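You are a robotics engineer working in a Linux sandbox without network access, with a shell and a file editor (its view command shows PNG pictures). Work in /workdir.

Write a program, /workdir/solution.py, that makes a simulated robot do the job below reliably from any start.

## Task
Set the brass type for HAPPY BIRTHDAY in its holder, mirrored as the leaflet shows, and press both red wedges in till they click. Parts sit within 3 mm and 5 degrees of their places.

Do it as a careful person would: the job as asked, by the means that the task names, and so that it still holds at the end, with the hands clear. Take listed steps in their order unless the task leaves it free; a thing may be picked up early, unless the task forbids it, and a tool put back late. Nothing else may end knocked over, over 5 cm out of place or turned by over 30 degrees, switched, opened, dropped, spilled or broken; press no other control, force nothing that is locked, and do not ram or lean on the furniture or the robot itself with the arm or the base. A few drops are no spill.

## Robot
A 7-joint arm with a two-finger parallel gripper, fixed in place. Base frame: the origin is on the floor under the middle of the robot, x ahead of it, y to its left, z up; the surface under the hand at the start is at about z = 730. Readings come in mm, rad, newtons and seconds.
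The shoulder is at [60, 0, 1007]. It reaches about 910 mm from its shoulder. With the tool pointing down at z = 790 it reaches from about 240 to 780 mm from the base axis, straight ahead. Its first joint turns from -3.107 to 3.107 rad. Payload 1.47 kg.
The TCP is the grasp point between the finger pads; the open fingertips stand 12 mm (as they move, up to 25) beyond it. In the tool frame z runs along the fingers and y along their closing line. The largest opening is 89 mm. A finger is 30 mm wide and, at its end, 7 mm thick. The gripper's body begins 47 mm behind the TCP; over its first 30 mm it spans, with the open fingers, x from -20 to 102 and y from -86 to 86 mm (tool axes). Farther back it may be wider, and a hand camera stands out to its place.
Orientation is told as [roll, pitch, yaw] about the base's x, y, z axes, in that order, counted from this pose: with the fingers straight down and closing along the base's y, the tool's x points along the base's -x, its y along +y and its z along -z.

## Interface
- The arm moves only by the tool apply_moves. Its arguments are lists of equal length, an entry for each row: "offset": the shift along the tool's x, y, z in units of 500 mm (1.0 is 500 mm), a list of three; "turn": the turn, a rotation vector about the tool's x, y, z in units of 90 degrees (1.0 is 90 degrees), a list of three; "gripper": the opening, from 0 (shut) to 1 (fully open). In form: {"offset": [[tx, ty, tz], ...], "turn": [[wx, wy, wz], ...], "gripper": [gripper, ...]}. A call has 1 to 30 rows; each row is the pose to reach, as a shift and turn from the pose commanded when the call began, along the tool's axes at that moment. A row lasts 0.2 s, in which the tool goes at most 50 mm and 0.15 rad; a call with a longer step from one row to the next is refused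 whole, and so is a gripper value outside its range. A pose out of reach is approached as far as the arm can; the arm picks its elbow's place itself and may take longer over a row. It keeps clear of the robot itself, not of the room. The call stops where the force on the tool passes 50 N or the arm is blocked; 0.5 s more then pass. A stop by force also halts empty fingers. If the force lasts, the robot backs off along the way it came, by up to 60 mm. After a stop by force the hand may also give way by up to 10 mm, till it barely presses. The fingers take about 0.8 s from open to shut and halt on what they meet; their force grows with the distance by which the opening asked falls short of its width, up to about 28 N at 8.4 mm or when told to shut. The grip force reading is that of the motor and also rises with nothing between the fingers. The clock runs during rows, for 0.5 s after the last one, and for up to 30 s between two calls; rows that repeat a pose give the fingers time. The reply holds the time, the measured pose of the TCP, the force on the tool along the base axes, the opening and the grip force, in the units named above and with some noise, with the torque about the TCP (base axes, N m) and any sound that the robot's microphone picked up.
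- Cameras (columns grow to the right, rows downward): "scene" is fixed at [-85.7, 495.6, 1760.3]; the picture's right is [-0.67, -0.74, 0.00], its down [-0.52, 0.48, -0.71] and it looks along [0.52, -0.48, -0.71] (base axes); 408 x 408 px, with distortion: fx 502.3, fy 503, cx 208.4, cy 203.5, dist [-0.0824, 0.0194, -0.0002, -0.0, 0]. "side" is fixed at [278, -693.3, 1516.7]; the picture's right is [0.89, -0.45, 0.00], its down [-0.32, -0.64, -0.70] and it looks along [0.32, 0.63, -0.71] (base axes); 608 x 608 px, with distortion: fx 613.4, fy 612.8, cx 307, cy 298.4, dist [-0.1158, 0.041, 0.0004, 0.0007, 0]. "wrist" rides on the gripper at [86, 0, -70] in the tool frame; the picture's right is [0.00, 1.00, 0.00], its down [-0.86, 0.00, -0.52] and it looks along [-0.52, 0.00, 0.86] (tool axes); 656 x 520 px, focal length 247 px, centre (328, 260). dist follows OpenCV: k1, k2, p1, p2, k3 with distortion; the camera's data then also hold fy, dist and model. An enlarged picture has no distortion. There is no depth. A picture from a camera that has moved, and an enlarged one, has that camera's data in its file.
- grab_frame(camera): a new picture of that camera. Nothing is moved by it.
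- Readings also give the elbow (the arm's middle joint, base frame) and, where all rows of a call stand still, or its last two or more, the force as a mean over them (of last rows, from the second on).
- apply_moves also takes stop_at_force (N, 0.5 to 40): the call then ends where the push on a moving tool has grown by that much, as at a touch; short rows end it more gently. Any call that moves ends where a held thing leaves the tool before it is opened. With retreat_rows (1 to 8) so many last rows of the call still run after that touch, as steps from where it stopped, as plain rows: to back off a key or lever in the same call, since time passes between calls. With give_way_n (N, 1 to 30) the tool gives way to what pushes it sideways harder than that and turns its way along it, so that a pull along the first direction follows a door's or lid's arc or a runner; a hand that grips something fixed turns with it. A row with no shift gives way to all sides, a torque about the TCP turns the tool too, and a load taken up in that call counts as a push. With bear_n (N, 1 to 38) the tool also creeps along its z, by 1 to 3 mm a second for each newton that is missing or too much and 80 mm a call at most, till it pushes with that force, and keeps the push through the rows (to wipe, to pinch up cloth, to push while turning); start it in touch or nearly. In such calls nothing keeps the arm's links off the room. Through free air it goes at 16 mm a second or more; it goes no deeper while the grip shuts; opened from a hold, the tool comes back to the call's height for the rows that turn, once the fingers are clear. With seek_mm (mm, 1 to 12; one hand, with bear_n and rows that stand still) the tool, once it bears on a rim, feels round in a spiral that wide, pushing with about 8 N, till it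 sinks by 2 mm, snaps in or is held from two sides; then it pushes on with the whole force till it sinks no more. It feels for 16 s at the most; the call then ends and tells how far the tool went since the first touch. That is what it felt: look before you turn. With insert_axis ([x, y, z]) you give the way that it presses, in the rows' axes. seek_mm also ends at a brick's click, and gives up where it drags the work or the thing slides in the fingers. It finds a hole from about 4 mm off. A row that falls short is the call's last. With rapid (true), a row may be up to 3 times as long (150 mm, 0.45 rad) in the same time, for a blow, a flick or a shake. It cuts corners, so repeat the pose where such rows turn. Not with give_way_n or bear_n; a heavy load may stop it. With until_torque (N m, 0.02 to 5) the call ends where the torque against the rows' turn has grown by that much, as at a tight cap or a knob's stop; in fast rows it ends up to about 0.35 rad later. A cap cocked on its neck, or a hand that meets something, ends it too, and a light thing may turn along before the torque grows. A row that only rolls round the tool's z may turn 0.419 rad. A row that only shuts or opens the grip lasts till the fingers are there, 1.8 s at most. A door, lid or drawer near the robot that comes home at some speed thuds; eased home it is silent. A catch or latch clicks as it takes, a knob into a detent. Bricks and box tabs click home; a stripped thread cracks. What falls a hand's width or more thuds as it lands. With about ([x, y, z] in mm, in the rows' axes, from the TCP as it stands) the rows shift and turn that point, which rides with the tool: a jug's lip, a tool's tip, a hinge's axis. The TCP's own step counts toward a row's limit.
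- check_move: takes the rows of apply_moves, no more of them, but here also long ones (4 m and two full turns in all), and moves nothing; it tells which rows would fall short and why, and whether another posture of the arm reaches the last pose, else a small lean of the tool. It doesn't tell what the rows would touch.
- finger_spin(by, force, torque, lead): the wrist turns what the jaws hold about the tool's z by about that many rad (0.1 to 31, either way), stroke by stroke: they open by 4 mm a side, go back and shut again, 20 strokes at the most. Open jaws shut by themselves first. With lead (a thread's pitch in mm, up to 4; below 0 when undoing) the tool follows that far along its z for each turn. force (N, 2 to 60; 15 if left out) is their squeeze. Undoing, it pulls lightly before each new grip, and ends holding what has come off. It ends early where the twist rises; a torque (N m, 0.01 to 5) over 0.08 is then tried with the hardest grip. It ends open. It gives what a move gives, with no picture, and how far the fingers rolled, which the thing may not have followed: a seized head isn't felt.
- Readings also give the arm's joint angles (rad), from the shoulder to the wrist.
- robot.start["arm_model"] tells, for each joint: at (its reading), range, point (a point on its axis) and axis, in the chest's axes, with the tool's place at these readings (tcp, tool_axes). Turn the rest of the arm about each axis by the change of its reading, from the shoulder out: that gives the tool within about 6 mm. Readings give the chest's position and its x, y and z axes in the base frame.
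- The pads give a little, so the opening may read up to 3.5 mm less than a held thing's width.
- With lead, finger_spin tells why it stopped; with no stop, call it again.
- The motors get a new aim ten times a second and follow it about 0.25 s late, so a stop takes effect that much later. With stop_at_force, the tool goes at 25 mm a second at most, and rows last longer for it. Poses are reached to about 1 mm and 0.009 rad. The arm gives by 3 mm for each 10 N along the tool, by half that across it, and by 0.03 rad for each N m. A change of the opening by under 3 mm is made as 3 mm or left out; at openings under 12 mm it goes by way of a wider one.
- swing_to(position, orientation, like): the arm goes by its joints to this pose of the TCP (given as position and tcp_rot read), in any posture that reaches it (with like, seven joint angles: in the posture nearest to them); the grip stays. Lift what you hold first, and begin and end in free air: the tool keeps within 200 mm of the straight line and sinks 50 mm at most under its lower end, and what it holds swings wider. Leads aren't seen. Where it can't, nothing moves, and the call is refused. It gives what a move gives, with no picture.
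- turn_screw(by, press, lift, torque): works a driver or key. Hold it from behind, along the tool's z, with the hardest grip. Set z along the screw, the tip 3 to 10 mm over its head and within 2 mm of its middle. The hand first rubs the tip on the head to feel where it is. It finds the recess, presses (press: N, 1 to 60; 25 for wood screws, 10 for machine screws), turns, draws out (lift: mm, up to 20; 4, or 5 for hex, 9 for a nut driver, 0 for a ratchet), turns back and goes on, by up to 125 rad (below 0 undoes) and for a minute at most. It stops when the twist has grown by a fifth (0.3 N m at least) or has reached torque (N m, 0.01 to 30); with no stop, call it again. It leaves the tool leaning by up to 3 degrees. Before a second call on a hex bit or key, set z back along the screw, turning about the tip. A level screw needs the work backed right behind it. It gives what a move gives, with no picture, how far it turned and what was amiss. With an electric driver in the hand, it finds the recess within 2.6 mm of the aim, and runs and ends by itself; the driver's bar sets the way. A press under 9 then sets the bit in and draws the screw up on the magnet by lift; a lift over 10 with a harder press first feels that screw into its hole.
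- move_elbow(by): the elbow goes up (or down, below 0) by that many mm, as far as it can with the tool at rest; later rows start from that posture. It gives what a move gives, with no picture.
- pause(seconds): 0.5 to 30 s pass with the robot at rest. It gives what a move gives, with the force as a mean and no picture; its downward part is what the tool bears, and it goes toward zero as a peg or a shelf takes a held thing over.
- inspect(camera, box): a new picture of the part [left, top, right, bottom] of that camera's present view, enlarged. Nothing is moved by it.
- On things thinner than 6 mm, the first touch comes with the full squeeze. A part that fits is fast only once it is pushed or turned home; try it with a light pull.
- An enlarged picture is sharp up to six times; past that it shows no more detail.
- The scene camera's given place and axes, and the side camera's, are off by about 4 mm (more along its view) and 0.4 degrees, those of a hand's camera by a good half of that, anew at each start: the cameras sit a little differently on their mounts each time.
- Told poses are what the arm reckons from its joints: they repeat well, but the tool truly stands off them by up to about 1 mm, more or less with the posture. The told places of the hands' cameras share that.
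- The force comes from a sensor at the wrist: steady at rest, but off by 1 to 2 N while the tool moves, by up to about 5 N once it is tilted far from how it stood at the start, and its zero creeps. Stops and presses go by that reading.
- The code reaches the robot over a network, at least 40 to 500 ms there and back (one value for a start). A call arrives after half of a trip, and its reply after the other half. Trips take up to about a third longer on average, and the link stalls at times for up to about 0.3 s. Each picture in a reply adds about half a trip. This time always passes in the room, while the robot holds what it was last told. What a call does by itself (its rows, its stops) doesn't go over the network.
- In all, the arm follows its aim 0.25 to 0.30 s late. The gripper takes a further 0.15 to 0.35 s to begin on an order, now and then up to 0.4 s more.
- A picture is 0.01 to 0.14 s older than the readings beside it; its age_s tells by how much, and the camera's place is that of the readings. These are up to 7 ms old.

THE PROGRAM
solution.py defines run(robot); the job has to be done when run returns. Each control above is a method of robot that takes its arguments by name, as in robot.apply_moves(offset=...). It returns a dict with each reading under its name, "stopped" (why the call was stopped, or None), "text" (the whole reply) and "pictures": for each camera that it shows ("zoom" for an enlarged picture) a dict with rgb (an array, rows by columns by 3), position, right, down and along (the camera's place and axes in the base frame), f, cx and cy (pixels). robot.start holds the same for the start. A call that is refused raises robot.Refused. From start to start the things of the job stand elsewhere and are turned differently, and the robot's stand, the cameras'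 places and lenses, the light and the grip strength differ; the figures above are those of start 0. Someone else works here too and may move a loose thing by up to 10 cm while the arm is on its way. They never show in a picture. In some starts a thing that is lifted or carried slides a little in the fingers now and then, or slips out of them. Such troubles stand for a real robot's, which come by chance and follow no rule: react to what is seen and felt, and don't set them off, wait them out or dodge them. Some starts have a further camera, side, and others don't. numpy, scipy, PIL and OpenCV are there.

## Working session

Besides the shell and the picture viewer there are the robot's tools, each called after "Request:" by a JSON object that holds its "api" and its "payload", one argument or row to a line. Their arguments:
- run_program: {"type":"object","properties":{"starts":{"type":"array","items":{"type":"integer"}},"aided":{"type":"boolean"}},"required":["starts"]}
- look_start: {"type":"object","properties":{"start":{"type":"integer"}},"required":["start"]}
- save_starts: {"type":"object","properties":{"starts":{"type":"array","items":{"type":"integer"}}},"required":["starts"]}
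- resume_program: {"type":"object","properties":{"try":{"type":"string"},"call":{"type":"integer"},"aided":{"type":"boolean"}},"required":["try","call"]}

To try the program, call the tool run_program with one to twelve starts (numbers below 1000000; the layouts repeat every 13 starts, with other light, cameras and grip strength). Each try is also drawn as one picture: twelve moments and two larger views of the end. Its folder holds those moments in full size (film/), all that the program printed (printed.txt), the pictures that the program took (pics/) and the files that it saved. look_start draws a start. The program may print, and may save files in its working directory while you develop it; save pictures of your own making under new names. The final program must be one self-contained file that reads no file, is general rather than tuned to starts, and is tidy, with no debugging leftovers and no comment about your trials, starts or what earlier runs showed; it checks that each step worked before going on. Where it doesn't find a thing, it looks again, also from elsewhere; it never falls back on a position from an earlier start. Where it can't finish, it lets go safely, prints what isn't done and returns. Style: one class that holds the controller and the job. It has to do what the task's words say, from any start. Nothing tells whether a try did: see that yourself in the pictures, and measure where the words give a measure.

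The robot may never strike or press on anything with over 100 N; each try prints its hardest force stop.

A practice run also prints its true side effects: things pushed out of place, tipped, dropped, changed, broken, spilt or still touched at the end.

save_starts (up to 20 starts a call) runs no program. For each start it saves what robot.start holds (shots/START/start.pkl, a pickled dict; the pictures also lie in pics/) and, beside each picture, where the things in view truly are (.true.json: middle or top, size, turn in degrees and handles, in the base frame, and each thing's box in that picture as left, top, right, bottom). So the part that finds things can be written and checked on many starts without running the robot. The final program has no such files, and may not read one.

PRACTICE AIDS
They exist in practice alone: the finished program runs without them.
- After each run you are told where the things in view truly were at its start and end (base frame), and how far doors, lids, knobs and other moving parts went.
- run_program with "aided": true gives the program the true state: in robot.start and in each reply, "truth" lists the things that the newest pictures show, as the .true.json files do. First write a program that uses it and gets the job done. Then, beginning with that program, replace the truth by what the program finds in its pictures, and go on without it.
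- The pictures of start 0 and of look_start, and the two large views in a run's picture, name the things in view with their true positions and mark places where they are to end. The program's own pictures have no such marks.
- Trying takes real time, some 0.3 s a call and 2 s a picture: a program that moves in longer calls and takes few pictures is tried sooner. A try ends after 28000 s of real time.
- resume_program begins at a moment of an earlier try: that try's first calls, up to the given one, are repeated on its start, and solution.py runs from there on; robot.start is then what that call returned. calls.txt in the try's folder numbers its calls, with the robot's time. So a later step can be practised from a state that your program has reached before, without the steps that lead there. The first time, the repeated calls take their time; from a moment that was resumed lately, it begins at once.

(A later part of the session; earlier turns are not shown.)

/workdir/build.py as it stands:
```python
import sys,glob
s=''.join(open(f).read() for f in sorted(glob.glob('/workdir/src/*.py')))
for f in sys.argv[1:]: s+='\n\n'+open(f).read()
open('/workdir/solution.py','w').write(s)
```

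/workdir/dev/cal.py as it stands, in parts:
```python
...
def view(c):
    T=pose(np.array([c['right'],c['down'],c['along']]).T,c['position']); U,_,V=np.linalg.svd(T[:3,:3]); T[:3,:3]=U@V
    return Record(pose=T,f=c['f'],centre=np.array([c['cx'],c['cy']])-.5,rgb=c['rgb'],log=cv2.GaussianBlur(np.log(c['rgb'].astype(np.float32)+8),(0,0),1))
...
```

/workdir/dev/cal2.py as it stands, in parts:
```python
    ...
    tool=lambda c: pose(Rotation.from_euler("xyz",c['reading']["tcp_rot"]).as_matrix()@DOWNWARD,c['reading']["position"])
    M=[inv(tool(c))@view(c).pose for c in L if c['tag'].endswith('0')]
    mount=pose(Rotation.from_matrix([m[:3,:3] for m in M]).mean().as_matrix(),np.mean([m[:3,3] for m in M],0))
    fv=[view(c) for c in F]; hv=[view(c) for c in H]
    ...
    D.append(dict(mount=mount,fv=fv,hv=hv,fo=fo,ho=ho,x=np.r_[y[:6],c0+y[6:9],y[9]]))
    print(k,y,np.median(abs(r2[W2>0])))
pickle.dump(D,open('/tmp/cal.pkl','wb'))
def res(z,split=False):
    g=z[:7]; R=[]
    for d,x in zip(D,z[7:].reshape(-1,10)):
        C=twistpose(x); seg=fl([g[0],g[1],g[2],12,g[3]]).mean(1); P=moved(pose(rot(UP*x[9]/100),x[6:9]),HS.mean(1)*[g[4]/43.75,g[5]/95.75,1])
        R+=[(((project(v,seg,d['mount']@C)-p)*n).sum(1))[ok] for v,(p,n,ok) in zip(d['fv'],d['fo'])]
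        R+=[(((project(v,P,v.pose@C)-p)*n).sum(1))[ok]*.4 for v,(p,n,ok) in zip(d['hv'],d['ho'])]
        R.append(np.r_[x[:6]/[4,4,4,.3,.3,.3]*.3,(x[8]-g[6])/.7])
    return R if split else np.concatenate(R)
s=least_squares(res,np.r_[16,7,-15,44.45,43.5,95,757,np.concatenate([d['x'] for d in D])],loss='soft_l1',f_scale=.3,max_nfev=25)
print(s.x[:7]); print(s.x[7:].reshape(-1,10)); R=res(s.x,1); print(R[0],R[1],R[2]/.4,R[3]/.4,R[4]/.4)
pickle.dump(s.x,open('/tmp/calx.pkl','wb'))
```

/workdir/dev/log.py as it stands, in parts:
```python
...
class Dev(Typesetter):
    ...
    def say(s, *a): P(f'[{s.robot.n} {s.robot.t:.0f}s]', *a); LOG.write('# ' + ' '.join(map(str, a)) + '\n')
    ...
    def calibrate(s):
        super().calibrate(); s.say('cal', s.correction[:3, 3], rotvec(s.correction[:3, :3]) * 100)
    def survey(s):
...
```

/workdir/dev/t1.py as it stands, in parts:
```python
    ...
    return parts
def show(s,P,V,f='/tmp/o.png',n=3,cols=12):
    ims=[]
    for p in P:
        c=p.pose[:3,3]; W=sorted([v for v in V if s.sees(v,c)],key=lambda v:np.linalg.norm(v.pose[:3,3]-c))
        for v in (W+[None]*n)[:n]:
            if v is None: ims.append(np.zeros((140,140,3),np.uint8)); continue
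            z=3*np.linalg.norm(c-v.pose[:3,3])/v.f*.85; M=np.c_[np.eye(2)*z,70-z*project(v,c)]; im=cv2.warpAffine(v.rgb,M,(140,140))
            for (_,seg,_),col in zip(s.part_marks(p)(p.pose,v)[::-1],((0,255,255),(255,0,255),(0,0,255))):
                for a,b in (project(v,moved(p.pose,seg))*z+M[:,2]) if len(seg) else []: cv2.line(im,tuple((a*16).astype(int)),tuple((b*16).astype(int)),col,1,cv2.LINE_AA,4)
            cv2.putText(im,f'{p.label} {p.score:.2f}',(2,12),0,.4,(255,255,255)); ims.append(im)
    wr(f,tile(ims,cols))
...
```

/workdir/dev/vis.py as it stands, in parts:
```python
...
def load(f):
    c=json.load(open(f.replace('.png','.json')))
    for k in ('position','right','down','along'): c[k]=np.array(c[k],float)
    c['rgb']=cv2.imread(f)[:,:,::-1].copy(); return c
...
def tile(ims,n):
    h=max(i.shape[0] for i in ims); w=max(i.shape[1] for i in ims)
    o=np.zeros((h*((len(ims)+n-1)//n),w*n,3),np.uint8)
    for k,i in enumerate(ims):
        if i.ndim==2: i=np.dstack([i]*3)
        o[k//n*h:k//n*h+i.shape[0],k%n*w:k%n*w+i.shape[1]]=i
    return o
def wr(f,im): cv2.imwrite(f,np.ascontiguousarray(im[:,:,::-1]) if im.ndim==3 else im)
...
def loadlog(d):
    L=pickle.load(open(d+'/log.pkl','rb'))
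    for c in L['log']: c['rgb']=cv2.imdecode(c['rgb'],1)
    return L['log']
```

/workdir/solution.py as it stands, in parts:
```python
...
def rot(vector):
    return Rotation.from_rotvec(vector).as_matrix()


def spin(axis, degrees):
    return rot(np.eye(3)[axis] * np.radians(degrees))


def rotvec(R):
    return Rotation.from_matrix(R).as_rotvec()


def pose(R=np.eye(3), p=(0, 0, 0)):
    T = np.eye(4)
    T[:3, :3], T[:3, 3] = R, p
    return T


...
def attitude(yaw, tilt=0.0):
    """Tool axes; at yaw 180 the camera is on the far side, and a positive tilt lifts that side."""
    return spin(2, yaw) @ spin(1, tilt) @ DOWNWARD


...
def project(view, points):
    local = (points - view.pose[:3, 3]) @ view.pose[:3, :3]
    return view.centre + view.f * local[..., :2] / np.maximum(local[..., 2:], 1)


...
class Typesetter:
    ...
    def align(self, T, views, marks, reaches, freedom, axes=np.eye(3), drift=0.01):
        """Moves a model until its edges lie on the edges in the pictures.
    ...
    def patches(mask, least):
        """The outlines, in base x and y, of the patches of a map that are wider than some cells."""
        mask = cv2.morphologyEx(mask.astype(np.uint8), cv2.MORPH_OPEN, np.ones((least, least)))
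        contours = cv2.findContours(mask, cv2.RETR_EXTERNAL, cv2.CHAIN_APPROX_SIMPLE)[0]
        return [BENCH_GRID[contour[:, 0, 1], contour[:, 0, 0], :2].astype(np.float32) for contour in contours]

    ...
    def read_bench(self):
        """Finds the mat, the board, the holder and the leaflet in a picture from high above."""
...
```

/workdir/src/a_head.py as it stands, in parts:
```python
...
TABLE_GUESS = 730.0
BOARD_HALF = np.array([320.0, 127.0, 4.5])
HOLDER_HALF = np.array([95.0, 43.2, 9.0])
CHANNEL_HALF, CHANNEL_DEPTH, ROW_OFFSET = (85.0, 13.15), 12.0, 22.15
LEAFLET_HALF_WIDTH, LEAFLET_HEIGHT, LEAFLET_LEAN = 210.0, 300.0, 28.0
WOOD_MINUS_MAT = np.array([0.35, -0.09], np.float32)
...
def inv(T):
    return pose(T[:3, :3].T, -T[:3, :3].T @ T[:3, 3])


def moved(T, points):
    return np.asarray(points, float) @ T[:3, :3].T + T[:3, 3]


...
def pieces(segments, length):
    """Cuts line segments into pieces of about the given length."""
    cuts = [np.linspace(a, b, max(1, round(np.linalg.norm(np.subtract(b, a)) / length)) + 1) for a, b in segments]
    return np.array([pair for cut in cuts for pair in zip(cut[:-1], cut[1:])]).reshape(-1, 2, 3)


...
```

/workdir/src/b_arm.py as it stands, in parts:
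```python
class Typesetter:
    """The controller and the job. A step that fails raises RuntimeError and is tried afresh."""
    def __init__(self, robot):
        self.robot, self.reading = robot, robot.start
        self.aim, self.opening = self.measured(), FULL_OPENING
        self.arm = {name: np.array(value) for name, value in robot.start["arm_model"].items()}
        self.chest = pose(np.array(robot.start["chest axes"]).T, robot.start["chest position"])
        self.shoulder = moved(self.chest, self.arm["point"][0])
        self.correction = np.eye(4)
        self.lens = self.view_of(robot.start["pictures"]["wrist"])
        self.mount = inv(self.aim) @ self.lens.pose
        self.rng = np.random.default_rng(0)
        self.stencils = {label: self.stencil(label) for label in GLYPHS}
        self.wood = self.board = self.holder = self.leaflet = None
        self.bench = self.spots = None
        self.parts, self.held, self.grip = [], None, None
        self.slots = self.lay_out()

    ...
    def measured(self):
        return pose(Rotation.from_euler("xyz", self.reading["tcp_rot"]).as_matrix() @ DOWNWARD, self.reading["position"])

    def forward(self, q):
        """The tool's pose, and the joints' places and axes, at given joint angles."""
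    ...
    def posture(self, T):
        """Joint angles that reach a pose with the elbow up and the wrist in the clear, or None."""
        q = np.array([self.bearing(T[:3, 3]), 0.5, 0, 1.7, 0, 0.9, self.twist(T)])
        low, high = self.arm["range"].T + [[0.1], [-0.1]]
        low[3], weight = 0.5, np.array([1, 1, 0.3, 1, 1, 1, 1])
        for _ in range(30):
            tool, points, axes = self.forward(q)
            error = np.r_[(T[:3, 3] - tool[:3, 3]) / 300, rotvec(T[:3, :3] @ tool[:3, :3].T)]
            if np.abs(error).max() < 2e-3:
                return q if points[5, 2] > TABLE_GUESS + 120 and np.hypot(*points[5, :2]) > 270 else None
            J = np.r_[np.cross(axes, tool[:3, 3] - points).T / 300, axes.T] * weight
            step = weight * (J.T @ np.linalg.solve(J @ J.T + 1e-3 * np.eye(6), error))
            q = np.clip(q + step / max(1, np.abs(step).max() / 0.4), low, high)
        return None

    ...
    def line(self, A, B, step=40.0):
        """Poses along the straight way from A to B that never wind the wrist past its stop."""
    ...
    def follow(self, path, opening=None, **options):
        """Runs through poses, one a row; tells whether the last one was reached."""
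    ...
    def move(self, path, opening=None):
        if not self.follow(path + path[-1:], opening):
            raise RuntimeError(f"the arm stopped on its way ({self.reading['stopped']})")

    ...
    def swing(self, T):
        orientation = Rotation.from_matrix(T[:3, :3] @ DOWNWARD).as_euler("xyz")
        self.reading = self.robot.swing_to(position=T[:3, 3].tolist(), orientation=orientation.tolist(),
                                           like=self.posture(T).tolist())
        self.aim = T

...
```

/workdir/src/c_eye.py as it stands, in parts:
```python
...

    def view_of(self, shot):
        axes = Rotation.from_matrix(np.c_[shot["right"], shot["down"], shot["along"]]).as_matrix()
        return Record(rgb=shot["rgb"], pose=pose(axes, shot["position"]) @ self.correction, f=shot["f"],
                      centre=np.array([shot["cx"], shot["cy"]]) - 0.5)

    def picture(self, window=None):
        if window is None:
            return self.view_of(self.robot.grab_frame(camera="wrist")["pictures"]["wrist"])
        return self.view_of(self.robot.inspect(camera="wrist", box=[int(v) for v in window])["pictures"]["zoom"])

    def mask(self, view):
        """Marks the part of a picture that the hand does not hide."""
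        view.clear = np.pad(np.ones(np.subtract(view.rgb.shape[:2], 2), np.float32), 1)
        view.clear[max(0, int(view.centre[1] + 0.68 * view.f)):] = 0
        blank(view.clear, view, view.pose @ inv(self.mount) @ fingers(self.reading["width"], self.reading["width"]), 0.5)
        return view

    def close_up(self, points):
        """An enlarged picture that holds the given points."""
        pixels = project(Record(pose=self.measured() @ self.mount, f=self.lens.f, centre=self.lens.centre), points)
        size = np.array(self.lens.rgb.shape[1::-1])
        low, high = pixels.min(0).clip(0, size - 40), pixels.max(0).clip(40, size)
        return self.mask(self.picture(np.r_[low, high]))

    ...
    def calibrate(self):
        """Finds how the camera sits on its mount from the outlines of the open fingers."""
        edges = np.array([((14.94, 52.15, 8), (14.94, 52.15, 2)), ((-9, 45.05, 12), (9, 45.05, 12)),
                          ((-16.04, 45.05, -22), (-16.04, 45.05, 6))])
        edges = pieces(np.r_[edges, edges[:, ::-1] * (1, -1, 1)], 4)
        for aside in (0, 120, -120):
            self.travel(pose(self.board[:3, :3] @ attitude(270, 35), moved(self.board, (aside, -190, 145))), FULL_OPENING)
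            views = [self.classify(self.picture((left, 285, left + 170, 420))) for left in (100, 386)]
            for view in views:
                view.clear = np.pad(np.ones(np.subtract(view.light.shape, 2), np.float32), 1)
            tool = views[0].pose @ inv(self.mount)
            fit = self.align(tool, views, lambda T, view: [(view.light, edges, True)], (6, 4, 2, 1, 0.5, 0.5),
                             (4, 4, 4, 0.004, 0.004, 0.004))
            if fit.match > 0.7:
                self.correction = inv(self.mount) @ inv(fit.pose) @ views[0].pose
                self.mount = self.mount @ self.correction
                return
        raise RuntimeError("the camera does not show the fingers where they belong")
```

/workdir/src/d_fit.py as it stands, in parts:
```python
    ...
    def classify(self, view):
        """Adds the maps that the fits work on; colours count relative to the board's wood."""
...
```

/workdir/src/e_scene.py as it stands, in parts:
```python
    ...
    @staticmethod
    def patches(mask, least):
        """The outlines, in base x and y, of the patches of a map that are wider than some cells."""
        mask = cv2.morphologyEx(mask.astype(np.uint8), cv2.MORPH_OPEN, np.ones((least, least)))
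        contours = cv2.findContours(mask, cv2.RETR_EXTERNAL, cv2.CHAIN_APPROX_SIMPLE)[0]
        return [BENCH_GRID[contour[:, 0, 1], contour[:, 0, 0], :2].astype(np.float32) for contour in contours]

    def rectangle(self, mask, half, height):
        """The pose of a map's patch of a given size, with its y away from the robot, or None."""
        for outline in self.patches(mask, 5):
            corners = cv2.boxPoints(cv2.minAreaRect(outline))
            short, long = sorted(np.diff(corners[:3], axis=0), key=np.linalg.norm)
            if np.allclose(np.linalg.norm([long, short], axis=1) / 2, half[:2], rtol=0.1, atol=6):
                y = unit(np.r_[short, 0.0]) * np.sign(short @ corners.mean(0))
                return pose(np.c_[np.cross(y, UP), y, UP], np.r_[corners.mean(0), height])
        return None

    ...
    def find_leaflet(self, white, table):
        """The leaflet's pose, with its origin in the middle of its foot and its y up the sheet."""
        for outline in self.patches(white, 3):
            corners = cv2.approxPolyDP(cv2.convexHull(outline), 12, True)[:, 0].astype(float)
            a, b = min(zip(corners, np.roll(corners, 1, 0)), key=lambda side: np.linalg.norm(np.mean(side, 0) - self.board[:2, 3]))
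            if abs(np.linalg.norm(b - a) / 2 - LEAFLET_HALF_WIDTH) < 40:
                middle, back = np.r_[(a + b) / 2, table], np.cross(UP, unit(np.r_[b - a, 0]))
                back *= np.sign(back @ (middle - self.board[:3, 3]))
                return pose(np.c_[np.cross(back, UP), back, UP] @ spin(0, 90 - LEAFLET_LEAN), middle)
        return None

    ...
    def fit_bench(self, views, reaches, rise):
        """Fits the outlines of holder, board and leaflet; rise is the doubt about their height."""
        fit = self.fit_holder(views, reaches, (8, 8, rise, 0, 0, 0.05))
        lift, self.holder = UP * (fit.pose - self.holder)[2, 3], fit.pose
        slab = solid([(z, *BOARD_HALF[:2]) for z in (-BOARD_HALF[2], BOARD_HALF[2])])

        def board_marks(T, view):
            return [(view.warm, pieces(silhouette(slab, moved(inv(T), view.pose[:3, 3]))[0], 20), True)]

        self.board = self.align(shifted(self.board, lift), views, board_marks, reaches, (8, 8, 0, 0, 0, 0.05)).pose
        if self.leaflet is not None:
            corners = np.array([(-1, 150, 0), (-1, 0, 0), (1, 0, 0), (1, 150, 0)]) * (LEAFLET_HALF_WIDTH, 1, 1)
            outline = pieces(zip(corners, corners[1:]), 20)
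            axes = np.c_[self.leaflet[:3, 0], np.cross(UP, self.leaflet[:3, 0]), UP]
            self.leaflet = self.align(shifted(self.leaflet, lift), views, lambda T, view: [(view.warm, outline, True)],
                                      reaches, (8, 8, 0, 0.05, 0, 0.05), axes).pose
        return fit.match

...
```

```bash
cd /workdir; python - <<'E'
s=open('dev/cal2.py').read()
s=s.replace("""    M=[inv(tool(c))@view(c).pose for c in L if c['tag'].endswith('0')]
""","""    M0=np.array([85.7,0,-70.2]); d=np.mean([c['position']-moved(tool(c),M0) for c in L if c['tag'].endswith('0')],0)
    for c in L: c['position']=c['position']-d
    M=[inv(tool(c))@view(c).pose for c in L if c['tag'].endswith('0')]
""")
s=s.replace("    print(k,y,np.median(abs(r2[W2>0])))\n","")
s=s[:s.index("print(s.x[:7])")]+"""print(s.x[:7]); print(s.x[7:].reshape(-1,10)); R=res(s.x,1); print('cost',s.cost,[round(float(np.median(abs(r))),2) for r in R[:8]])
pickle.dump((s.x,[d['mount'] for d in D]),open('/tmp/calx2.pkl','wb'))
"""
open('dev/cal3.py','w').write(s)
E
time python dev/cal3.py
```

```text
[ 15.1    6.99 -15.99  45.01  43.25  95.07 756.87]
[[   0.59   -0.16    0.07    0.02    0.34    0.09  584.66 -104.41  756.85    0.05]
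 [  -0.13    1.13    0.25    0.29    0.25   -0.12  584.87  145.1   756.85    0.19]
 [  -0.21   -2.56    2.63    0.52    0.14   -0.35  635.48  145.48  757.74    0.22]
 [  -1.19   -0.57    3.49    0.31   -0.22   -0.25  584.36  146.08  756.73    0.27]
 [   2.15    0.38    0.88    0.28    0.33    0.1   585.24   -4.76  757.59    0.3 ]
 [  -0.82   -2.65   -2.98   -0.05   -0.12   -0.38  585.17   95.43  756.89    0.19]
 [   3.68    0.77    2.81    0.08   -0.51    0.06  584.9    93.82  756.99   -0.16]
 [   1.28   -0.03    1.84    0.13   -0.09   -0.72  584.55   45.45  756.66    0.15]
 [   0.48    1.04    1.      0.08   -0.1     0.35  635.01  144.1   756.89   -0.17]
 [   1.43    0.5    -2.38    0.07   -0.32    0.59  585.32   44.67  756.86    0.11]
 [   1.08   -0.22   -0.73    0.06   -0.63    0.08  584.98   95.14  756.77    0.2 ]
 [  -1.26   -0.25   -0.46    0.33    0.28    0.04  585.03   -4.61  756.52   -0.11]
 [  -0.88    0.42    5.63   -0.02    0.12   -0.11  585.17   45.19  756.9     0.21]]
cost 70.57892921884003 [0.1, 0.13, 0.09, 0.2, 0.2, nan, 0.16, nan]
numpy/_core/fromnumeric.py:3860: RuntimeWarning: Mean of empty slice.
  return _methods._mean(a, axis=axis, dtype=dtype,
numpy/_core/_methods.py:144: RuntimeWarning: invalid value encountered in scalar divide
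  ret = ret.dtype.type(ret / rcount)

real	0m20.437s
user	0m21.667s
sys	0m0.320s
```

```bash
cd /workdir; python - <<'E'
s=open('src/c_eye.py').read()
a=s.index('    def view_of'); b=s.index('    def mask')
s=s[:a]+'''    def picture(self, window=None):
        """A picture of the hand camera, or of a window of it enlarged, placed by the tool's pose."""
        if window is None:
            shot = self.robot.grab_frame(camera="wrist")["pictures"]["wrist"]
        else:
            shot = self.robot.inspect(camera="wrist", box=[int(edge) for edge in window])["pictures"]["zoom"]
        return self.view_of(shot)

    def view_of(self, shot):
        return Record(rgb=shot["rgb"], pose=self.measured() @ self.mount, f=shot["f"],
                      centre=np.array([shot["cx"], shot["cy"]]) - 0.5)

'''+s[b:]
s=s.replace('''        pixels = project(Record(pose=self.measured() @ self.mount, f=self.lens.f, centre=self.lens.centre), points)
        size = np.array(self.lens.rgb.shape[1::-1])
''','''        whole = self.view_of(self.robot.start["pictures"]["wrist"])
        pixels, size = project(whole, points), np.array(whole.rgb.shape[1::-1])
''')
s=s.replace("(14.94, 52.15, 8), (14.94, 52.15, 2)","(15.1, 52, 8), (15.1, 52, 2)").replace("45.05","45").replace("-16.04","-16")
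s=s.replace('''            tool = views[0].pose @ inv(self.mount)
            fit = self.align(tool, views,''','''            fit = self.align(self.measured(), views,''')
s=s.replace('''                self.correction = inv(self.mount) @ inv(fit.pose) @ views[0].pose
                self.mount = self.mount @ self.correction
''','''                self.mount = inv(fit.pose) @ views[0].pose
''').replace("(4, 4, 4, 0.004, 0.004, 0.004)","(4, 4, 4, ROT, ROT, ROT)")
s=s.replace("view.pose @ inv(self.mount) @ fingers","self.measured() @ fingers")
open('src/c_eye.py','w').write(s)
s=open('src/b_arm.py').read()
s=s.replace('''        self.correction = np.eye(4)
        self.lens = self.view_of(robot.start["pictures"]["wrist"])
        self.mount = inv(self.aim) @ self.lens.pose
''','''        self.mount = pose(spin(1, -31.1) @ spin(2, 90), (85.7, 0, -70.2))
''')
open('src/b_arm.py','w').write(s)
s=open('dev/log.py').read()
s=s.replace("s.say('cal', s.correction[:3, 3], rotvec(s.correction[:3, :3]) * 100)","s.say('cal', s.mount[:3, 3], rotvec(s.mount[:3, :3] @ spin(2, -90) @ spin(1, 31.1)) * 100)")
open('dev/log.py','w').write(s)
E
python build.py dev/log.py
cat > /tmp/t3.py <<'E'
import sys,pickle,time; sys.path.insert(0,'dev')
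from vis import loadlog,tile,wr
exec(open('solution.py').read())
X,MT=pickle.load(open('/tmp/calx2.pkl','rb')); X=X[7:].reshape(-1,10)
print(np.mean([rotvec(m[:3,:3]@spin(2,-90)) for m in MT],0)*57.3)
Ls=[loadlog(f'data/{k}') for k in range(13)]
for ROT in (.004,.01,.03):
  E=[]
  for k,L in enumerate(Ls):
    st=pickle.load(open('shots/0/start.pkl','rb')); st['pictures']={'wrist':L[0]}
    q=[c for c in L if c['tag']=='finger'][1:]; st.update(q[0]['reading'])
    R=Record(start=st,grab_frame=lambda **k:{'pictures':{'wrist':q.pop(0)}},inspect=lambda **k:{'pictures':{'zoom':q.pop(0)}})
    s=Typesetter(R); s.travel=lambda *a:None; s.wood=np.zeros(2,np.float32)
    s.board=np.eye(4); s.calibrate(); J=MT[k]@pose(rot(X[k,3:6]/100),X[k,:3])
    D=s.mount@inv(J); E.append(np.r_[[moved(D,p)-p for p in np.array([(0,0,25),(0,0,55),(0,0,85),(0,0,250)])],[rotvec(D[:3,:3])*100]].ravel())
  E=np.array(E); print(ROT,'mean',E.mean(0),'\n   std',E.std(0),'\n   max',abs(E).max(0))
E
python /tmp/t3.py
```

```text
[ -0.   -31.13  -0.01]
0.004 mean [-0.05  0.    0.01 -0.08  0.01  0.01 -0.11  0.01  0.01 -0.27  0.04  0.01 -0.01 -0.1   0.01] 
   std [0.05 0.04 0.02 0.09 0.07 0.02 0.13 0.12 0.02 0.36 0.44 0.02 0.2  0.14 0.22] 
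   max [0.11 0.07 0.05 0.21 0.11 0.05 0.31 0.24 0.05 0.85 0.92 0.05 0.41 0.33 0.39]
0.01 mean [-0.04 -0.    0.01 -0.06 -0.    0.01 -0.08 -0.01  0.01 -0.18 -0.02  0.01  0.01 -0.06  0.01] 
   std [0.04 0.03 0.02 0.07 0.05 0.02 0.1  0.09 0.02 0.31 0.35 0.02 0.16 0.12 0.18] 
   max [0.1  0.05 0.04 0.15 0.09 0.04 0.21 0.17 0.04 0.52 0.66 0.04 0.31 0.2  0.37]
0.03 mean [-0.01 -0.    0.01 -0.01 -0.01  0.01  0.   -0.02  0.01  0.04 -0.07  0.01  0.03  0.02  0.03] 
   std [0.04 0.03 0.02 0.1  0.04 0.02 0.15 0.07 0.02 0.48 0.25 0.02 0.11 0.2  0.14] 
   max [0.08 0.06 0.04 0.19 0.08 0.04 0.3  0.11 0.04 0.9  0.52 0.04 0.25 0.36 0.29]
```

```bash
cd /workdir; sed -i 's/ROT, ROT, ROT/0.015, 0.015, 0.015/' src/c_eye.py; python build.py dev/log.py
cat > dev/t2.py <<'E'
import sys,pickle,time; sys.path.insert(0,'dev')
from vis import loadlog,tile,wr
exec(open('solution.py').read())
X,MT=pickle.load(open('/tmp/calx2.pkl','rb')); X=X[7:].reshape(-1,10); ims=[]
for k in range(13):
    L=loadlog(f'data/{k}'); x=X[k]
    over=[c for c in L if c['tag']=='over'][0]; q=[over]
    st=pickle.load(open('shots/0/start.pkl','rb')); st.update(over['reading']); st['pictures']={'wrist':L[0]}
    R=Record(start=st,grab_frame=lambda **k:{'pictures':{'wrist':q.pop(0)}},inspect=lambda **k:{'pictures':{'zoom':q.pop(0)}})
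    s=Typesetter(R); s.mount=MT[k]@pose(rot(X[k,3:6]/100),X[k,:3]); al=s.align; M=[]
    s.align=lambda *a,**k:(M.append(al(*a,**k)),M[-1])[1]
    rc=s.rectangle
    def rect(m,h,z):
        r=rc(m,h,z)
        if r is None: print('  no rect',h,[np.round(cv2.minAreaRect(o)[1]) for o in s.patches(m,5)])
        return r
    s.rectangle=rect
    if s.read_bench(): print(k,'H',s.holder[:3,3]-x[6:9],s.holder[:2,1],'B',(s.board-s.holder)[:3,3],'L',None if s.leaflet is None else ((s.leaflet-s.board)[:3,3],s.leaflet[:3,1]),[round(float(m.match),2) for m in M],len(s.spots)); ims.append(s.bench.astype(np.uint8)*255)
wr('/tmp/o.png',tile(ims[:6],3))
E
python dev/t2.py
```

```text
0 H [ 0.7  -0.42  0.15] [ 1. -0.] B [ 33.64  11.31 -22.5 ] L (array([164.5 ,  -5.92,  -4.5 ]), array([0.43, 0.  , 0.9 ])) [0.42, 0.53, 0.53] 281
  no rect [320.  127.    4.5] [array([248., 412.]), array([328., 248.]), array([204., 688.])]
  no rect [320.  127.    4.5] [array([16., 16.]), array([248., 340.]), array([320., 252.]), array([196., 668.])]
  no rect [320.  127.    4.5] [array([340., 248.]), array([252., 316.]), array([689., 188.])]
4 H [ 0.21 -0.07 -0.59] [1. 0.] B [ 34.77  11.24 -22.5 ] L (array([161.95,  28.63,  -4.5 ]), array([0.42, 0.  , 0.91])) [0.49, 0.69, 0.53] 277
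5 H [-0.51 -0.73  0.11] [1. 0.] B [ 34.71  11.76 -22.5 ] L (array([164.12,  15.66,  -4.5 ]), array([ 0.42, -0.01,  0.91])) [0.57, 0.29, 0.64] 282
6 H [ 0.69 -1.45  0.01] [ 1.   -0.01] B [ 34.04  -9.92 -22.5 ] L (array([157.13,   8.02,  -4.5 ]), array([ 0.43, -0.  ,  0.9 ])) [0.42, 0.47, 0.53] 281
7 H [-0.16 -0.21  0.34] [1. 0.] B [ 34.62 -11.36 -22.5 ] L (array([157.57, -53.49,  -4.5 ]), array([0.43, 0.  , 0.9 ])) [0.57, 0.44, 0.56] 277
8 H [0.36 0.86 0.11] [ 1. -0.] B [ 34.79 -12.37 -22.5 ] L (array([144.48,  40.37,  -4.5 ]), array([0.38, 0.  , 0.93])) [0.43, 0.43, 0.66] 281
  no rect [320.  127.    4.5] [array([52., 20.]), array([320., 248.]), array([336., 248.]), array([668., 104.])]
10 H [-0.05 -0.17  0.23] [1.   0.01] B [ 34.44  10.92 -22.5 ] L (array([157.3 ,  47.05,  -4.5 ]), array([0.44, 0.01, 0.9 ])) [0.27, 0.51, 0.61] 282
11 H [-0.13  0.42  0.48] [ 1. -0.] B [ 34.22 -10.5  -22.5 ] L (array([155.26,  10.43,  -4.5 ]), array([ 0.44, -0.  ,  0.9 ])) [0.71, 0.4, 0.5] 277
  no rect [320.  127.    4.5] [array([320., 248.]), array([424., 252.]), array([ 92., 588.])]
```

```bash
cd /workdir; python - <<'E'
s=open('src/e_scene.py').read()
s=s.replace('''    def patches(mask, least):
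        """The outlines, in base x and y, of the patches of a map that are wider than some cells."""
        mask = cv2.morphologyEx(mask.astype(np.uint8), cv2.MORPH_OPEN, np.ones((least, least)))
''','''    def patches(mask):
        """The outlines, in base x and y, of a map's patches, without specks and holes."""
        mask = cv2.morphologyEx(mask.astype(np.uint8), cv2.MORPH_OPEN, np.ones((4, 4)))
        mask = cv2.morphologyEx(mask, cv2.MORPH_CLOSE, np.ones((9, 9)))
''').replace("self.patches(mask, 5)","self.patches(mask)").replace("self.patches(white, 3)","self.patches(white)").replace("np.ones((4, 4))","np.ones((5, 5))")
open('src/e_scene.py','w').write(s)
E
python build.py dev/log.py; sed -i 's/s.patches(m,5)/s.patches(m)/' dev/t2.py; cat >> dev/t2.py <<'E'
E
python - <<'E'
s=open('/workdir/dev/t2.py').read()
s=s.replace("    if s.read_bench():","""    if len(sys.argv)>1:
        s.read_bench(); q.append(over); V=pickle.load(open(f'data/m{k}.pkl','rb'))['views']
        for v in V: s.classify(v); v.clear=np.ones_like(v.light); v.clear[880:]=0; v.clear[0]=0; v.clear[:,[0,-1]]=0
        M.clear(); s.align=lambda T,v,m,r,f,*a,**k:(M.append(al(T,v,m,r,list(f)+[.03,.03*(len(M)<2),0],*a,**k)),M[-1])[1]
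        s.fit_bench(V,(12,8,6,3,2,1,1),3)
        print(k,s.holder[:3,3],M[0].stretch[:2]*HOLDER_HALF[:2],'B',(s.board-s.holder)[:3,3],M[1].stretch[:2]*BOARD_HALF[:2],'L',(s.leaflet-s.board)[:3,3],s.leaflet[:3,1],round(M[2].stretch[0]*210,1),[round(float(m.match),2) for m in M]); ims.append(over['rgb'][:200])
    elif s.read_bench():""").replace("ims[:6],3","ims[:12],2")
open('/workdir/dev/t2.py','w').write(s)
E
python dev/t2.py 1
```

```text
0 [ 585.14 -105.69  756.95] [95.   43.31] B [ 35.09   9.59 -22.5 ] [320.54 125.19] L [165.32  -5.33  -4.5 ] [0.38 0.   0.93] 210.7 [0.86, 0.54, 0.63]
1 [584.72 146.59 756.43] [95.15 43.37] B [ 35.31  -8.21 -22.5 ] [322.05 125.15] L [159.06 -17.04  -4.5 ] [ 0.38 -0.01  0.92] 211.9 [0.84, 0.52, 0.81]
2 [635.52 147.   758.13] [95.   43.32] B [ 35.18  11.17 -22.5 ] [318.87 125.2 ] L [161.76 -39.58  -4.5 ] [ 0.4  -0.    0.92] 212.1 [0.82, 0.61, 0.81]
3 [584.89 146.85 756.84] [95.11 43.36] B [ 35.28  -6.16 -22.5 ] [323.85 125.17] L [164.96  -5.93  -4.5 ] [ 0.38 -0.    0.92] 211.3 [0.84, 0.51, 0.75]
4 [584.69  -3.45 756.64] [95.14 43.29] B [ 34.94   5.48 -22.5 ] [324.94 125.06] L [161.7   33.79  -4.5 ] [0.35 0.   0.94] 211.0 [0.85, 0.5, 0.86]
5 [585.4   97.44 757.15] [94.93 43.2 ] B [ 34.97   0.27 -22.5 ] [330.78 125.1 ] L [164.09  26.39  -4.5 ] [ 0.33 -0.01  0.94] 210.7 [0.83, 0.55, 0.88]
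6 [584.5   94.09 756.14] [95.45 43.29] B [ 34.73  -5.91 -22.5 ] [324.35 125.23] L [157.42   3.77  -4.5 ] [ 0.38 -0.    0.93] 210.8 [0.81, 0.49, 0.62]
7 [585.19  45.22 757.63] [95.34 43.16] B [ 35.34  -6.2  -22.5 ] [322.89 125.03] L [157.45 -57.6   -4.5 ] [0.38 0.   0.92] 211.1 [0.86, 0.73, 0.8]
8 [635.87 145.14 757.43] [95.08 43.34] B [ 35.24  -3.1  -22.5 ] [326.99 125.13] L [144.5   32.86  -4.5 ] [0.43 0.   0.9 ] 211.3 [0.83, 0.53, 0.63]
9 [584.88  43.11 756.3 ] [95.13 43.29] B [ 35.26  -9.95 -22.5 ] [320.36 125.16] L [161.58  -8.34  -4.5 ] [ 0.32 -0.    0.95] 211.1 [0.81, 0.5, 0.63]
10 [584.25  95.08 755.92] [95.61 43.27] B [ 34.89   5.71 -22.5 ] [324.95 125.29] L [157.39  53.49  -4.5 ] [0.43 0.01 0.9 ] 211.7 [0.86, 0.44, 0.59]
11 [585.47  -3.27 757.65] [94.72 43.19] B [ 35.55  -1.08 -22.5 ] [329.97 124.85] L [154.81  -0.01  -4.5 ] [ 0.41 -0.    0.91] 211.1 [0.76, 0.53, 0.4]
12 [584.96  46.55 756.64] [95.13 43.34] B [ 35.    -9.08 -22.5 ] [320.08 125.22] L [154.59   8.89  -4.5 ] [ 0.4  -0.    0.92] 210.8 [0.85, 0.49, 0.72]
```

```bash
cd /workdir; sed -i 's/BOARD_HALF = np.array(\[320.0, 127.0, 4.5\])/BOARD_HALF = np.array([330.0, 125.0, 4.5])/; s/LEAFLET_LEAN = 210.0, 300.0, 28.0/LEAFLET_LEAN = 211.0, 300.0, 24.0/' src/a_head.py; python build.py dev/log.py; python - <<'E'
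s=open('/workdir/dev/t2.py').read()
s=s.replace("ims.append(over['rgb'][:200])","""
        if k in (5,):
            for v in V:
                im=v.rgb.copy(); c=np.array([(-1, 150, 0), (-1, 0, 0), (1, 0, 0), (1, 150, 0)])*(211,1,1)
                for u in project(v,moved(s.leaflet,pieces(zip(c,c[1:]),20).mean(1))): cv2.circle(im,tuple(u.astype(int)),5,(255,0,255),-1)
                ims.append(cv2.resize(im[:600],None,fx=.4,fy=.4,interpolation=cv2.INTER_AREA))""").replace("[.03,.03*(len(M)<2),0]","[.005,.005*(len(M)<2),0]")
open('/workdir/dev/t2.py','w').write(s)
E
python dev/t2.py 1
```

```text
0 [ 585.14 -105.69  756.96] [95.   43.31] B [ 35.11  -0.05 -22.5 ] [330.18 125.12] L [165.3    4.36  -4.5 ] [0.38 0.   0.92] 209.8 [0.86, 0.64, 0.63]
1 [584.73 146.59 756.45] [95.15 43.36] B [ 35.3    0.47 -22.5 ] [330.73 125.14] L [159.06 -25.82  -4.5 ] [ 0.43 -0.01  0.9 ] 210.9 [0.84, 0.59, 0.81]
2 [635.52 147.01 758.14] [94.99 43.32] B [ 35.2   -0.35 -22.5 ] [330.39 125.2 ] L [161.74 -28.08  -4.5 ] [ 0.4  -0.    0.92] 211.1 [0.82, 0.67, 0.81]
3 [584.9  147.12 757.13] [95.02 43.32] B [ 35.18  -0.24 -22.5 ] [329.94 125.16] L [164.94 -12.07  -4.5 ] [ 0.39 -0.    0.92] 210.3 [0.85, 0.61, 0.76]
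4 [584.69  -3.45 756.66] [95.13 43.28] B [ 34.94   0.66 -22.5 ] [329.74 125.04] L [161.68  38.62  -4.5 ] [0.35 0.   0.94] 210.0 [0.85, 0.56, 0.86]
5 [585.4   97.44 757.15] [94.93 43.2 ] B [ 34.96   0.26 -22.5 ] [330.77 125.11] L [164.09  26.46  -4.5 ] [ 0.31 -0.01  0.95] 209.7 [0.83, 0.55, 0.88]
6 [584.5   94.09 756.17] [95.43 43.29] B [ 34.75   0.19 -22.5 ] [330.46 125.23] L [157.39  -2.33  -4.5 ] [ 0.38 -0.    0.93] 209.8 [0.81, 0.59, 0.62]
7 [585.19  45.22 757.64] [95.33 43.15] B [ 35.33   0.27 -22.5 ] [329.35 125.03] L [157.46 -64.08  -4.5 ] [0.38 0.   0.92] 210.0 [0.86, 0.77, 0.79]
8 [635.87 145.14 757.45] [95.07 43.34] B [ 35.23  -0.21 -22.5 ] [329.93 125.11] L [144.5   29.99  -4.5 ] [0.43 0.   0.9 ] 210.3 [0.83, 0.61, 0.63]
9 [584.88  43.11 756.32] [95.13 43.28] B [ 35.25  -0.12 -22.5 ] [330.17 125.16] L [161.58 -18.14  -4.5 ] [ 0.32 -0.    0.95] 210.1 [0.81, 0.55, 0.63]
10 [584.24  95.09 755.96] [95.59 43.26] B [ 34.62   0.25 -22.5 ] [330.38 125.34] L [157.66  59.01  -4.5 ] [0.43 0.01 0.9 ] 210.6 [0.86, 0.53, 0.59]
11 [585.47  -3.27 757.63] [94.72 43.19] B [ 35.55  -1.08 -22.5 ] [329.99 124.86] L [154.82  -0.02  -4.5 ] [ 0.41 -0.    0.91] 210.1 [0.76, 0.53, 0.4]
12 [584.96  46.56 756.67] [95.12 43.34] B [ 34.99   0.66 -22.5 ] [329.79 125.23] L [154.6   -0.86  -4.5 ] [0.4  0.   0.92] 209.8 [0.85, 0.57, 0.72]
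```

View /tmp/o.png

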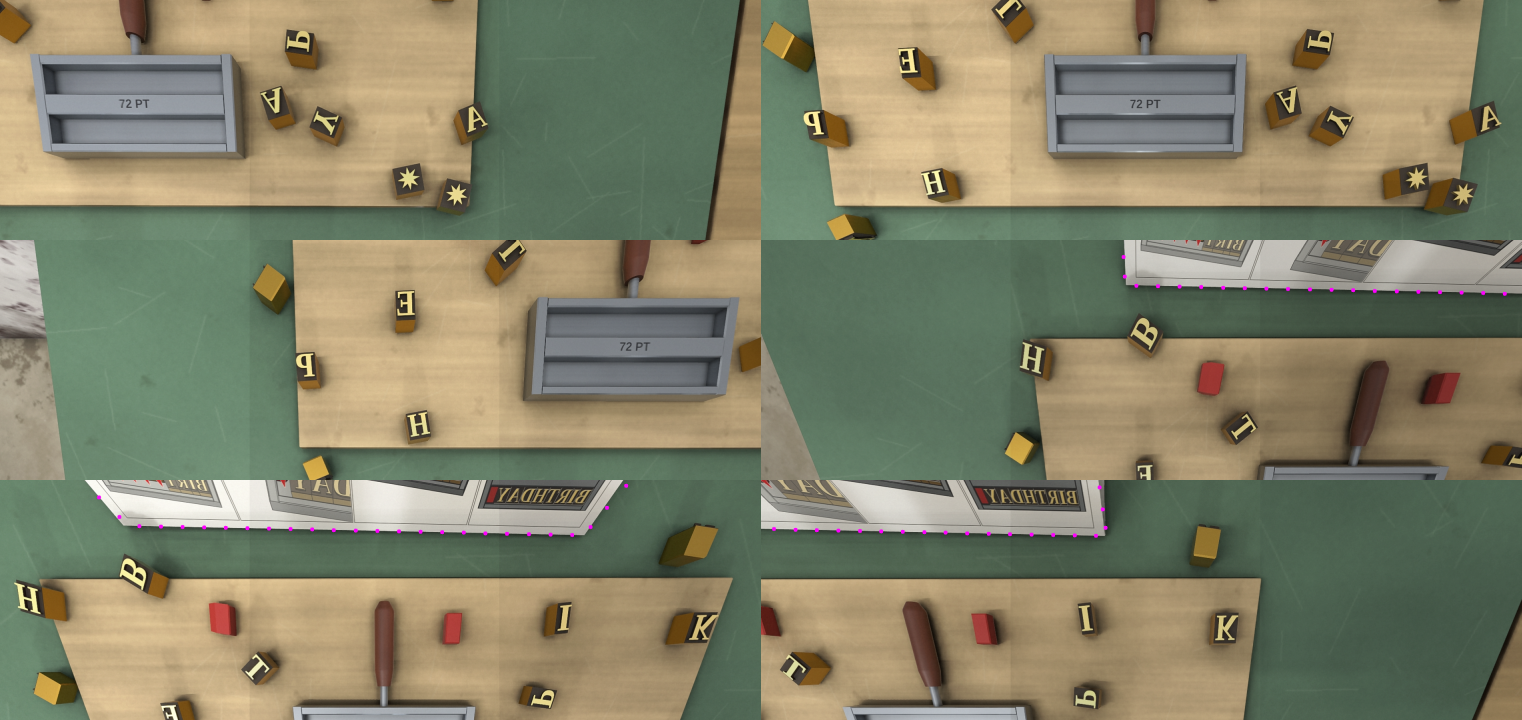

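```bash
cd /workdir; sed -i 's/LEAFLET_LEAN = 211.0, 300.0, 24.0/LEAFLET_LEAN = 210.0, 300.0, 24.0/' src/a_head.py; sed -i 's/reaches, (8, 8, 0, 0.05, 0, 0.05), axes).pose/reaches, (8, 8, 0, 0.15 * (len(views) == 1), 0, 0.05), axes).pose/' src/e_scene.py; python build.py dev/log.py; python dev/t2.py
```

```text
0 H [ 0.7  -0.42  0.15] [ 1. -0.] B [ 35.42   1.21 -22.5 ] L (array([162.73,   4.2 ,  -4.5 ]), array([0.43, 0.  , 0.9 ])) [0.42, 0.35, 0.51] 281
1 H [-0.64  0.62  0.15] [ 1.   -0.01] B [ 37.95  -2.73 -22.5 ] L (array([155.83, -26.1 ,  -4.5 ]), array([ 0.42, -0.01,  0.91])) [0.28, 0.36, 0.5] 280
2 H [-1.02  0.67 -0.74] [1. 0.] B [ 38.77  -3.43 -22.5 ] L (array([159.26, -28.71,  -4.5 ]), array([ 0.35, -0.  ,  0.94])) [0.43, 0.32, 0.59] 281
3 H [0.59 0.57 0.27] [ 1. -0.] B [ 36.46  -1.88 -22.5 ] L (array([161.51, -12.88,  -4.5 ]), array([ 0.42, -0.  ,  0.91])) [0.33, 0.31, 0.53] 280
4 H [ 0.21 -0.07 -0.59] [1. 0.] B [ 36.56  -1.23 -22.5 ] L (array([160.16,  41.09,  -4.5 ]), array([0.42, 0.  , 0.91])) [0.49, 0.43, 0.53] 277
5 H [-0.51 -0.73  0.11] [1. 0.] B [ 36.24   0.06 -22.5 ] L (array([162.6 ,  27.35,  -4.5 ]), array([ 0.42, -0.01,  0.91])) [0.57, 0.41, 0.64] 279
6 H [ 0.69 -1.45  0.01] [ 1.   -0.01] B [ 35.57   0.16 -22.5 ] L (array([155.6 ,  -2.05,  -4.5 ]), array([ 0.43, -0.  ,  0.9 ])) [0.42, 0.32, 0.53] 278
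7 H [-0.16 -0.21  0.34] [1. 0.] B [ 36.35  -0.95 -22.5 ] L (array([155.84, -63.89,  -4.5 ]), array([0.43, 0.  , 0.9 ])) [0.57, 0.33, 0.56] 277
8 H [0.36 0.86 0.11] [ 1. -0.] B [ 37.13  -2.38 -22.5 ] L (array([142.14,  30.37,  -4.5 ]), array([0.38, 0.  , 0.93])) [0.43, 0.33, 0.66] 281
9 H [ 0.53 -0.72  0.14] [ 1.   -0.01] B [ 36.26  -0.77 -22.5 ] L (array([159.91, -17.78,  -4.5 ]), array([ 0.42, -0.  ,  0.91])) [0.53, 0.38, 0.61] 277
10 H [-0.05 -0.17  0.23] [1.   0.01] B [ 35.97   0.81 -22.5 ] L (array([155.77,  57.16,  -4.5 ]), array([0.44, 0.01, 0.9 ])) [0.27, 0.34, 0.6] 279
11 H [-0.13  0.42  0.48] [ 1. -0.] B [ 35.89   0.44 -22.5 ] L (array([153.59,  -0.51,  -4.5 ]), array([ 0.44, -0.  ,  0.9 ])) [0.71, 0.41, 0.49] 277
12 H [ 0.84 -1.59  0.1 ] [1. 0.] B [ 36.11  -0.17 -22.5 ] L (array([151.52,   1.21,  -4.5 ]), array([0.42, 0.  , 0.91])) [0.41, 0.4, 0.55] 277
```

```bash
cd /workdir; sed -i 's/LEAFLET_LEAN = 210.0, 300.0, 24.0/LEAFLET_LEAN = 210.0, 300.0, 25.0/' src/a_head.py; sed -i 's/0.15 \* (len(views) == 1)/0.05 * (len(views) == 1)/' src/e_scene.py; python build.py dev/log.py
```

```text
(no output)
```

Request:
{"api": "run_program", "payload": {
  "starts": [9]
}}

```text
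start 9: the program ran to its end; ended at 5 s after 3 calls; force stops 0; side effects: none; picture: runs/016_start9/film.png
truly, at the start (base frame, mm): star type middle [718.0, -208.0, 751.0], turned 46.0 degrees; letter h type middle [628.0, 327.0, 751.0], turned 171.0 degrees; letter a type middle [561.0, -268.0, 751.0], turned -41.0 degrees; letter p type middle [678.0, -90.0, 751.0], turned 25.0 degrees; letter p type middle [498.0, 124.0, 751.0], turned 48.0 degrees; letter y type middle [620.0, 371.0, 751.0], turned -1.0 degrees; star type middle [510.0, -201.0, 751.0], turned 50.0 degrees; letter b type middle [569.0, 206.0, 751.0], turned 178.0 degrees; letter i type middle [660.0, -166.0, 751.0], turned -25.0 degrees; letter r type middle [510.0, -98.0, 751.0], turned 11.0 degrees; letter t type middle [732.0, 213.0, 751.0], turned -26.0 degrees; letter h type middle [509.0, 58.0, 751.0], turned -57.0 degrees; letter d type middle [739.0, 271.0, 751.0], turned -173.0 degrees; letter a type middle [713.0, -136.0, 751.0], turned -146.0 degrees; letter y type middle [585.0, -142.0, 751.0], turned 0.0 degrees; locking wedge middle [657.0, 160.0, 746.0], turned -93.0 degrees
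truly, at the end (base frame, mm): star type middle [718.0, -208.0, 751.0], turned 46.0 degrees; letter h type middle [628.0, 327.0, 751.0], turned 171.0 degrees; letter a type middle [561.0, -268.0, 751.0], turned -41.0 degrees; letter p type middle [678.0, -90.0, 751.0], turned 25.0 degrees; letter p type middle [498.0, 124.0, 751.0], turned 48.0 degrees; letter y type middle [620.0, 371.0, 751.0], turned -1.0 degrees; star type middle [510.0, -201.0, 751.0], turned 50.0 degrees; letter b type middle [569.0, 206.0, 751.0], turned 178.0 degrees; letter i type middle [660.0, -166.0, 751.0], turned -25.0 degrees; letter r type middle [510.0, -98.0, 751.0], turned 11.0 degrees; letter t type middle [732.0, 213.0, 751.0], turned -26.0 degrees; letter h type middle [509.0, 58.0, 751.0], turned -57.0 degrees; letter d type middle [739.0, 271.0, 751.0], turned -173.0 degrees; letter a type middle [713.0, -136.0, 751.0], turned -146.0 degrees; letter y type middle [585.0, -142.0, 751.0], turned 0.0 degrees; locking wedge middle [657.0, 160.0, 746.0], turned -93.0 degrees
[3 4s]   holder [584.59  45.28 757.  ] [-0.   -0.    0.61] m0.54
Traceback (most recent call last):
  File "solution.py", line 1271, in run
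    try: job.work()
         ~~~~~~~~^^
  File "solution.py", line 1169, in work
    self.find_bench()
    ~~~~~~~~~~~~~~~^^
  File "solution.py", line 784, in find_bench
    self.calibrate()
    ~~~~~~~~~~~~~~^^
  File "solution.py", line 1227, in calibrate
    super().calibrate(); s.say('cal', s.mount[:3, 3], rotvec(s.mount[:3, :3] @ spin(2, -90) @ spin(1, 31.1)) * 100)
    ~~~~~~~~~~~~~~~~~^^
  File "solution.py", line 425, in calibrate
    self.travel(pose(self.board[:3, :3] @ attitude(270, 35), moved(self.board, (aside, -190, 145))), FULL_OPENING)
    ~~~~~~~~~~~^^^^^^^^^^^^^^^^^^^^^^^^^^^^^^^^^^^^^^^^^^^^^^^^^^^^^^^^^^^^^^^^^^^^^^^^^^^^^^^^^^^^^^^^^^^^^^^^^^^
  File "solution.py", line 369, in travel
    raise RuntimeError("no clear way")
RuntimeError: no clear way
[3 4s] end
```

```bash
cd /workdir; wc -l src/* solution.py; cat > dev/e2.py <<'E'
def run(robot):
    s=Typesetter(robot); s.swing(pose(attitude(180,25),[480,0,1100]))
    np.set_printoptions(precision=2,suppress=True,linewidth=200)
    for z in (800,880,970):
      for tilt in (35,55):
        for x in (460,420,380,340):
            T=pose(attitude(180,tilt),[x,0,z]); D=inv(s.aim)@T
            o=robot.check_move(offset=[(D[:3,3]/500).tolist()],turn=[(rotvec(D[:3,:3])/(np.pi/2)).tolist()],gripper=[1.0])
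            q=s.posture(T); print(z,tilt,x,None if q is None else (q[[1,3,5]],s.forward(q)[1][5].round()),o['text'][:110])
    print({k:v for k,v in o.items() if k!='text'})
    # fingertip shape by touch
    for tilt,w in ((0,25),(45,25),(-35,25),(0,0)):
        s.move(s.line(s.aim,pose(attitude(180,tilt),[450,250,790])),w)
        s.move(s.line(s.aim,pose(attitude(180,tilt),[450,250,762])),w)
        s.follow(s.line(s.aim,pose(attitude(180,tilt),[450,250,740]),0.8),stop_at_force=2.5); print(tilt,w,s.reading['text'][:400]); r=robot.pause(seconds=0.5); print(r['position'],r['wrist_force'],r['width'])
        s.move(s.line(s.aim,pose(attitude(180,tilt),[450,250,790])),w)
    print(list(s.reading))
E
sed -i 's/np.hypot(\*points\[5, :2\]) > 270/np.hypot(*points[5, :2]) > 100/' src/b_arm.py; python build.py dev/e2.py
```

```text
   236 src/a_head.py
   134 src/b_arm.py
    65 src/c_eye.py
   247 src/d_fit.py
   224 src/e_scene.py
   136 src/f_plan.py
   135 src/g_job.py
  1273 solution.py
  2450 total
```

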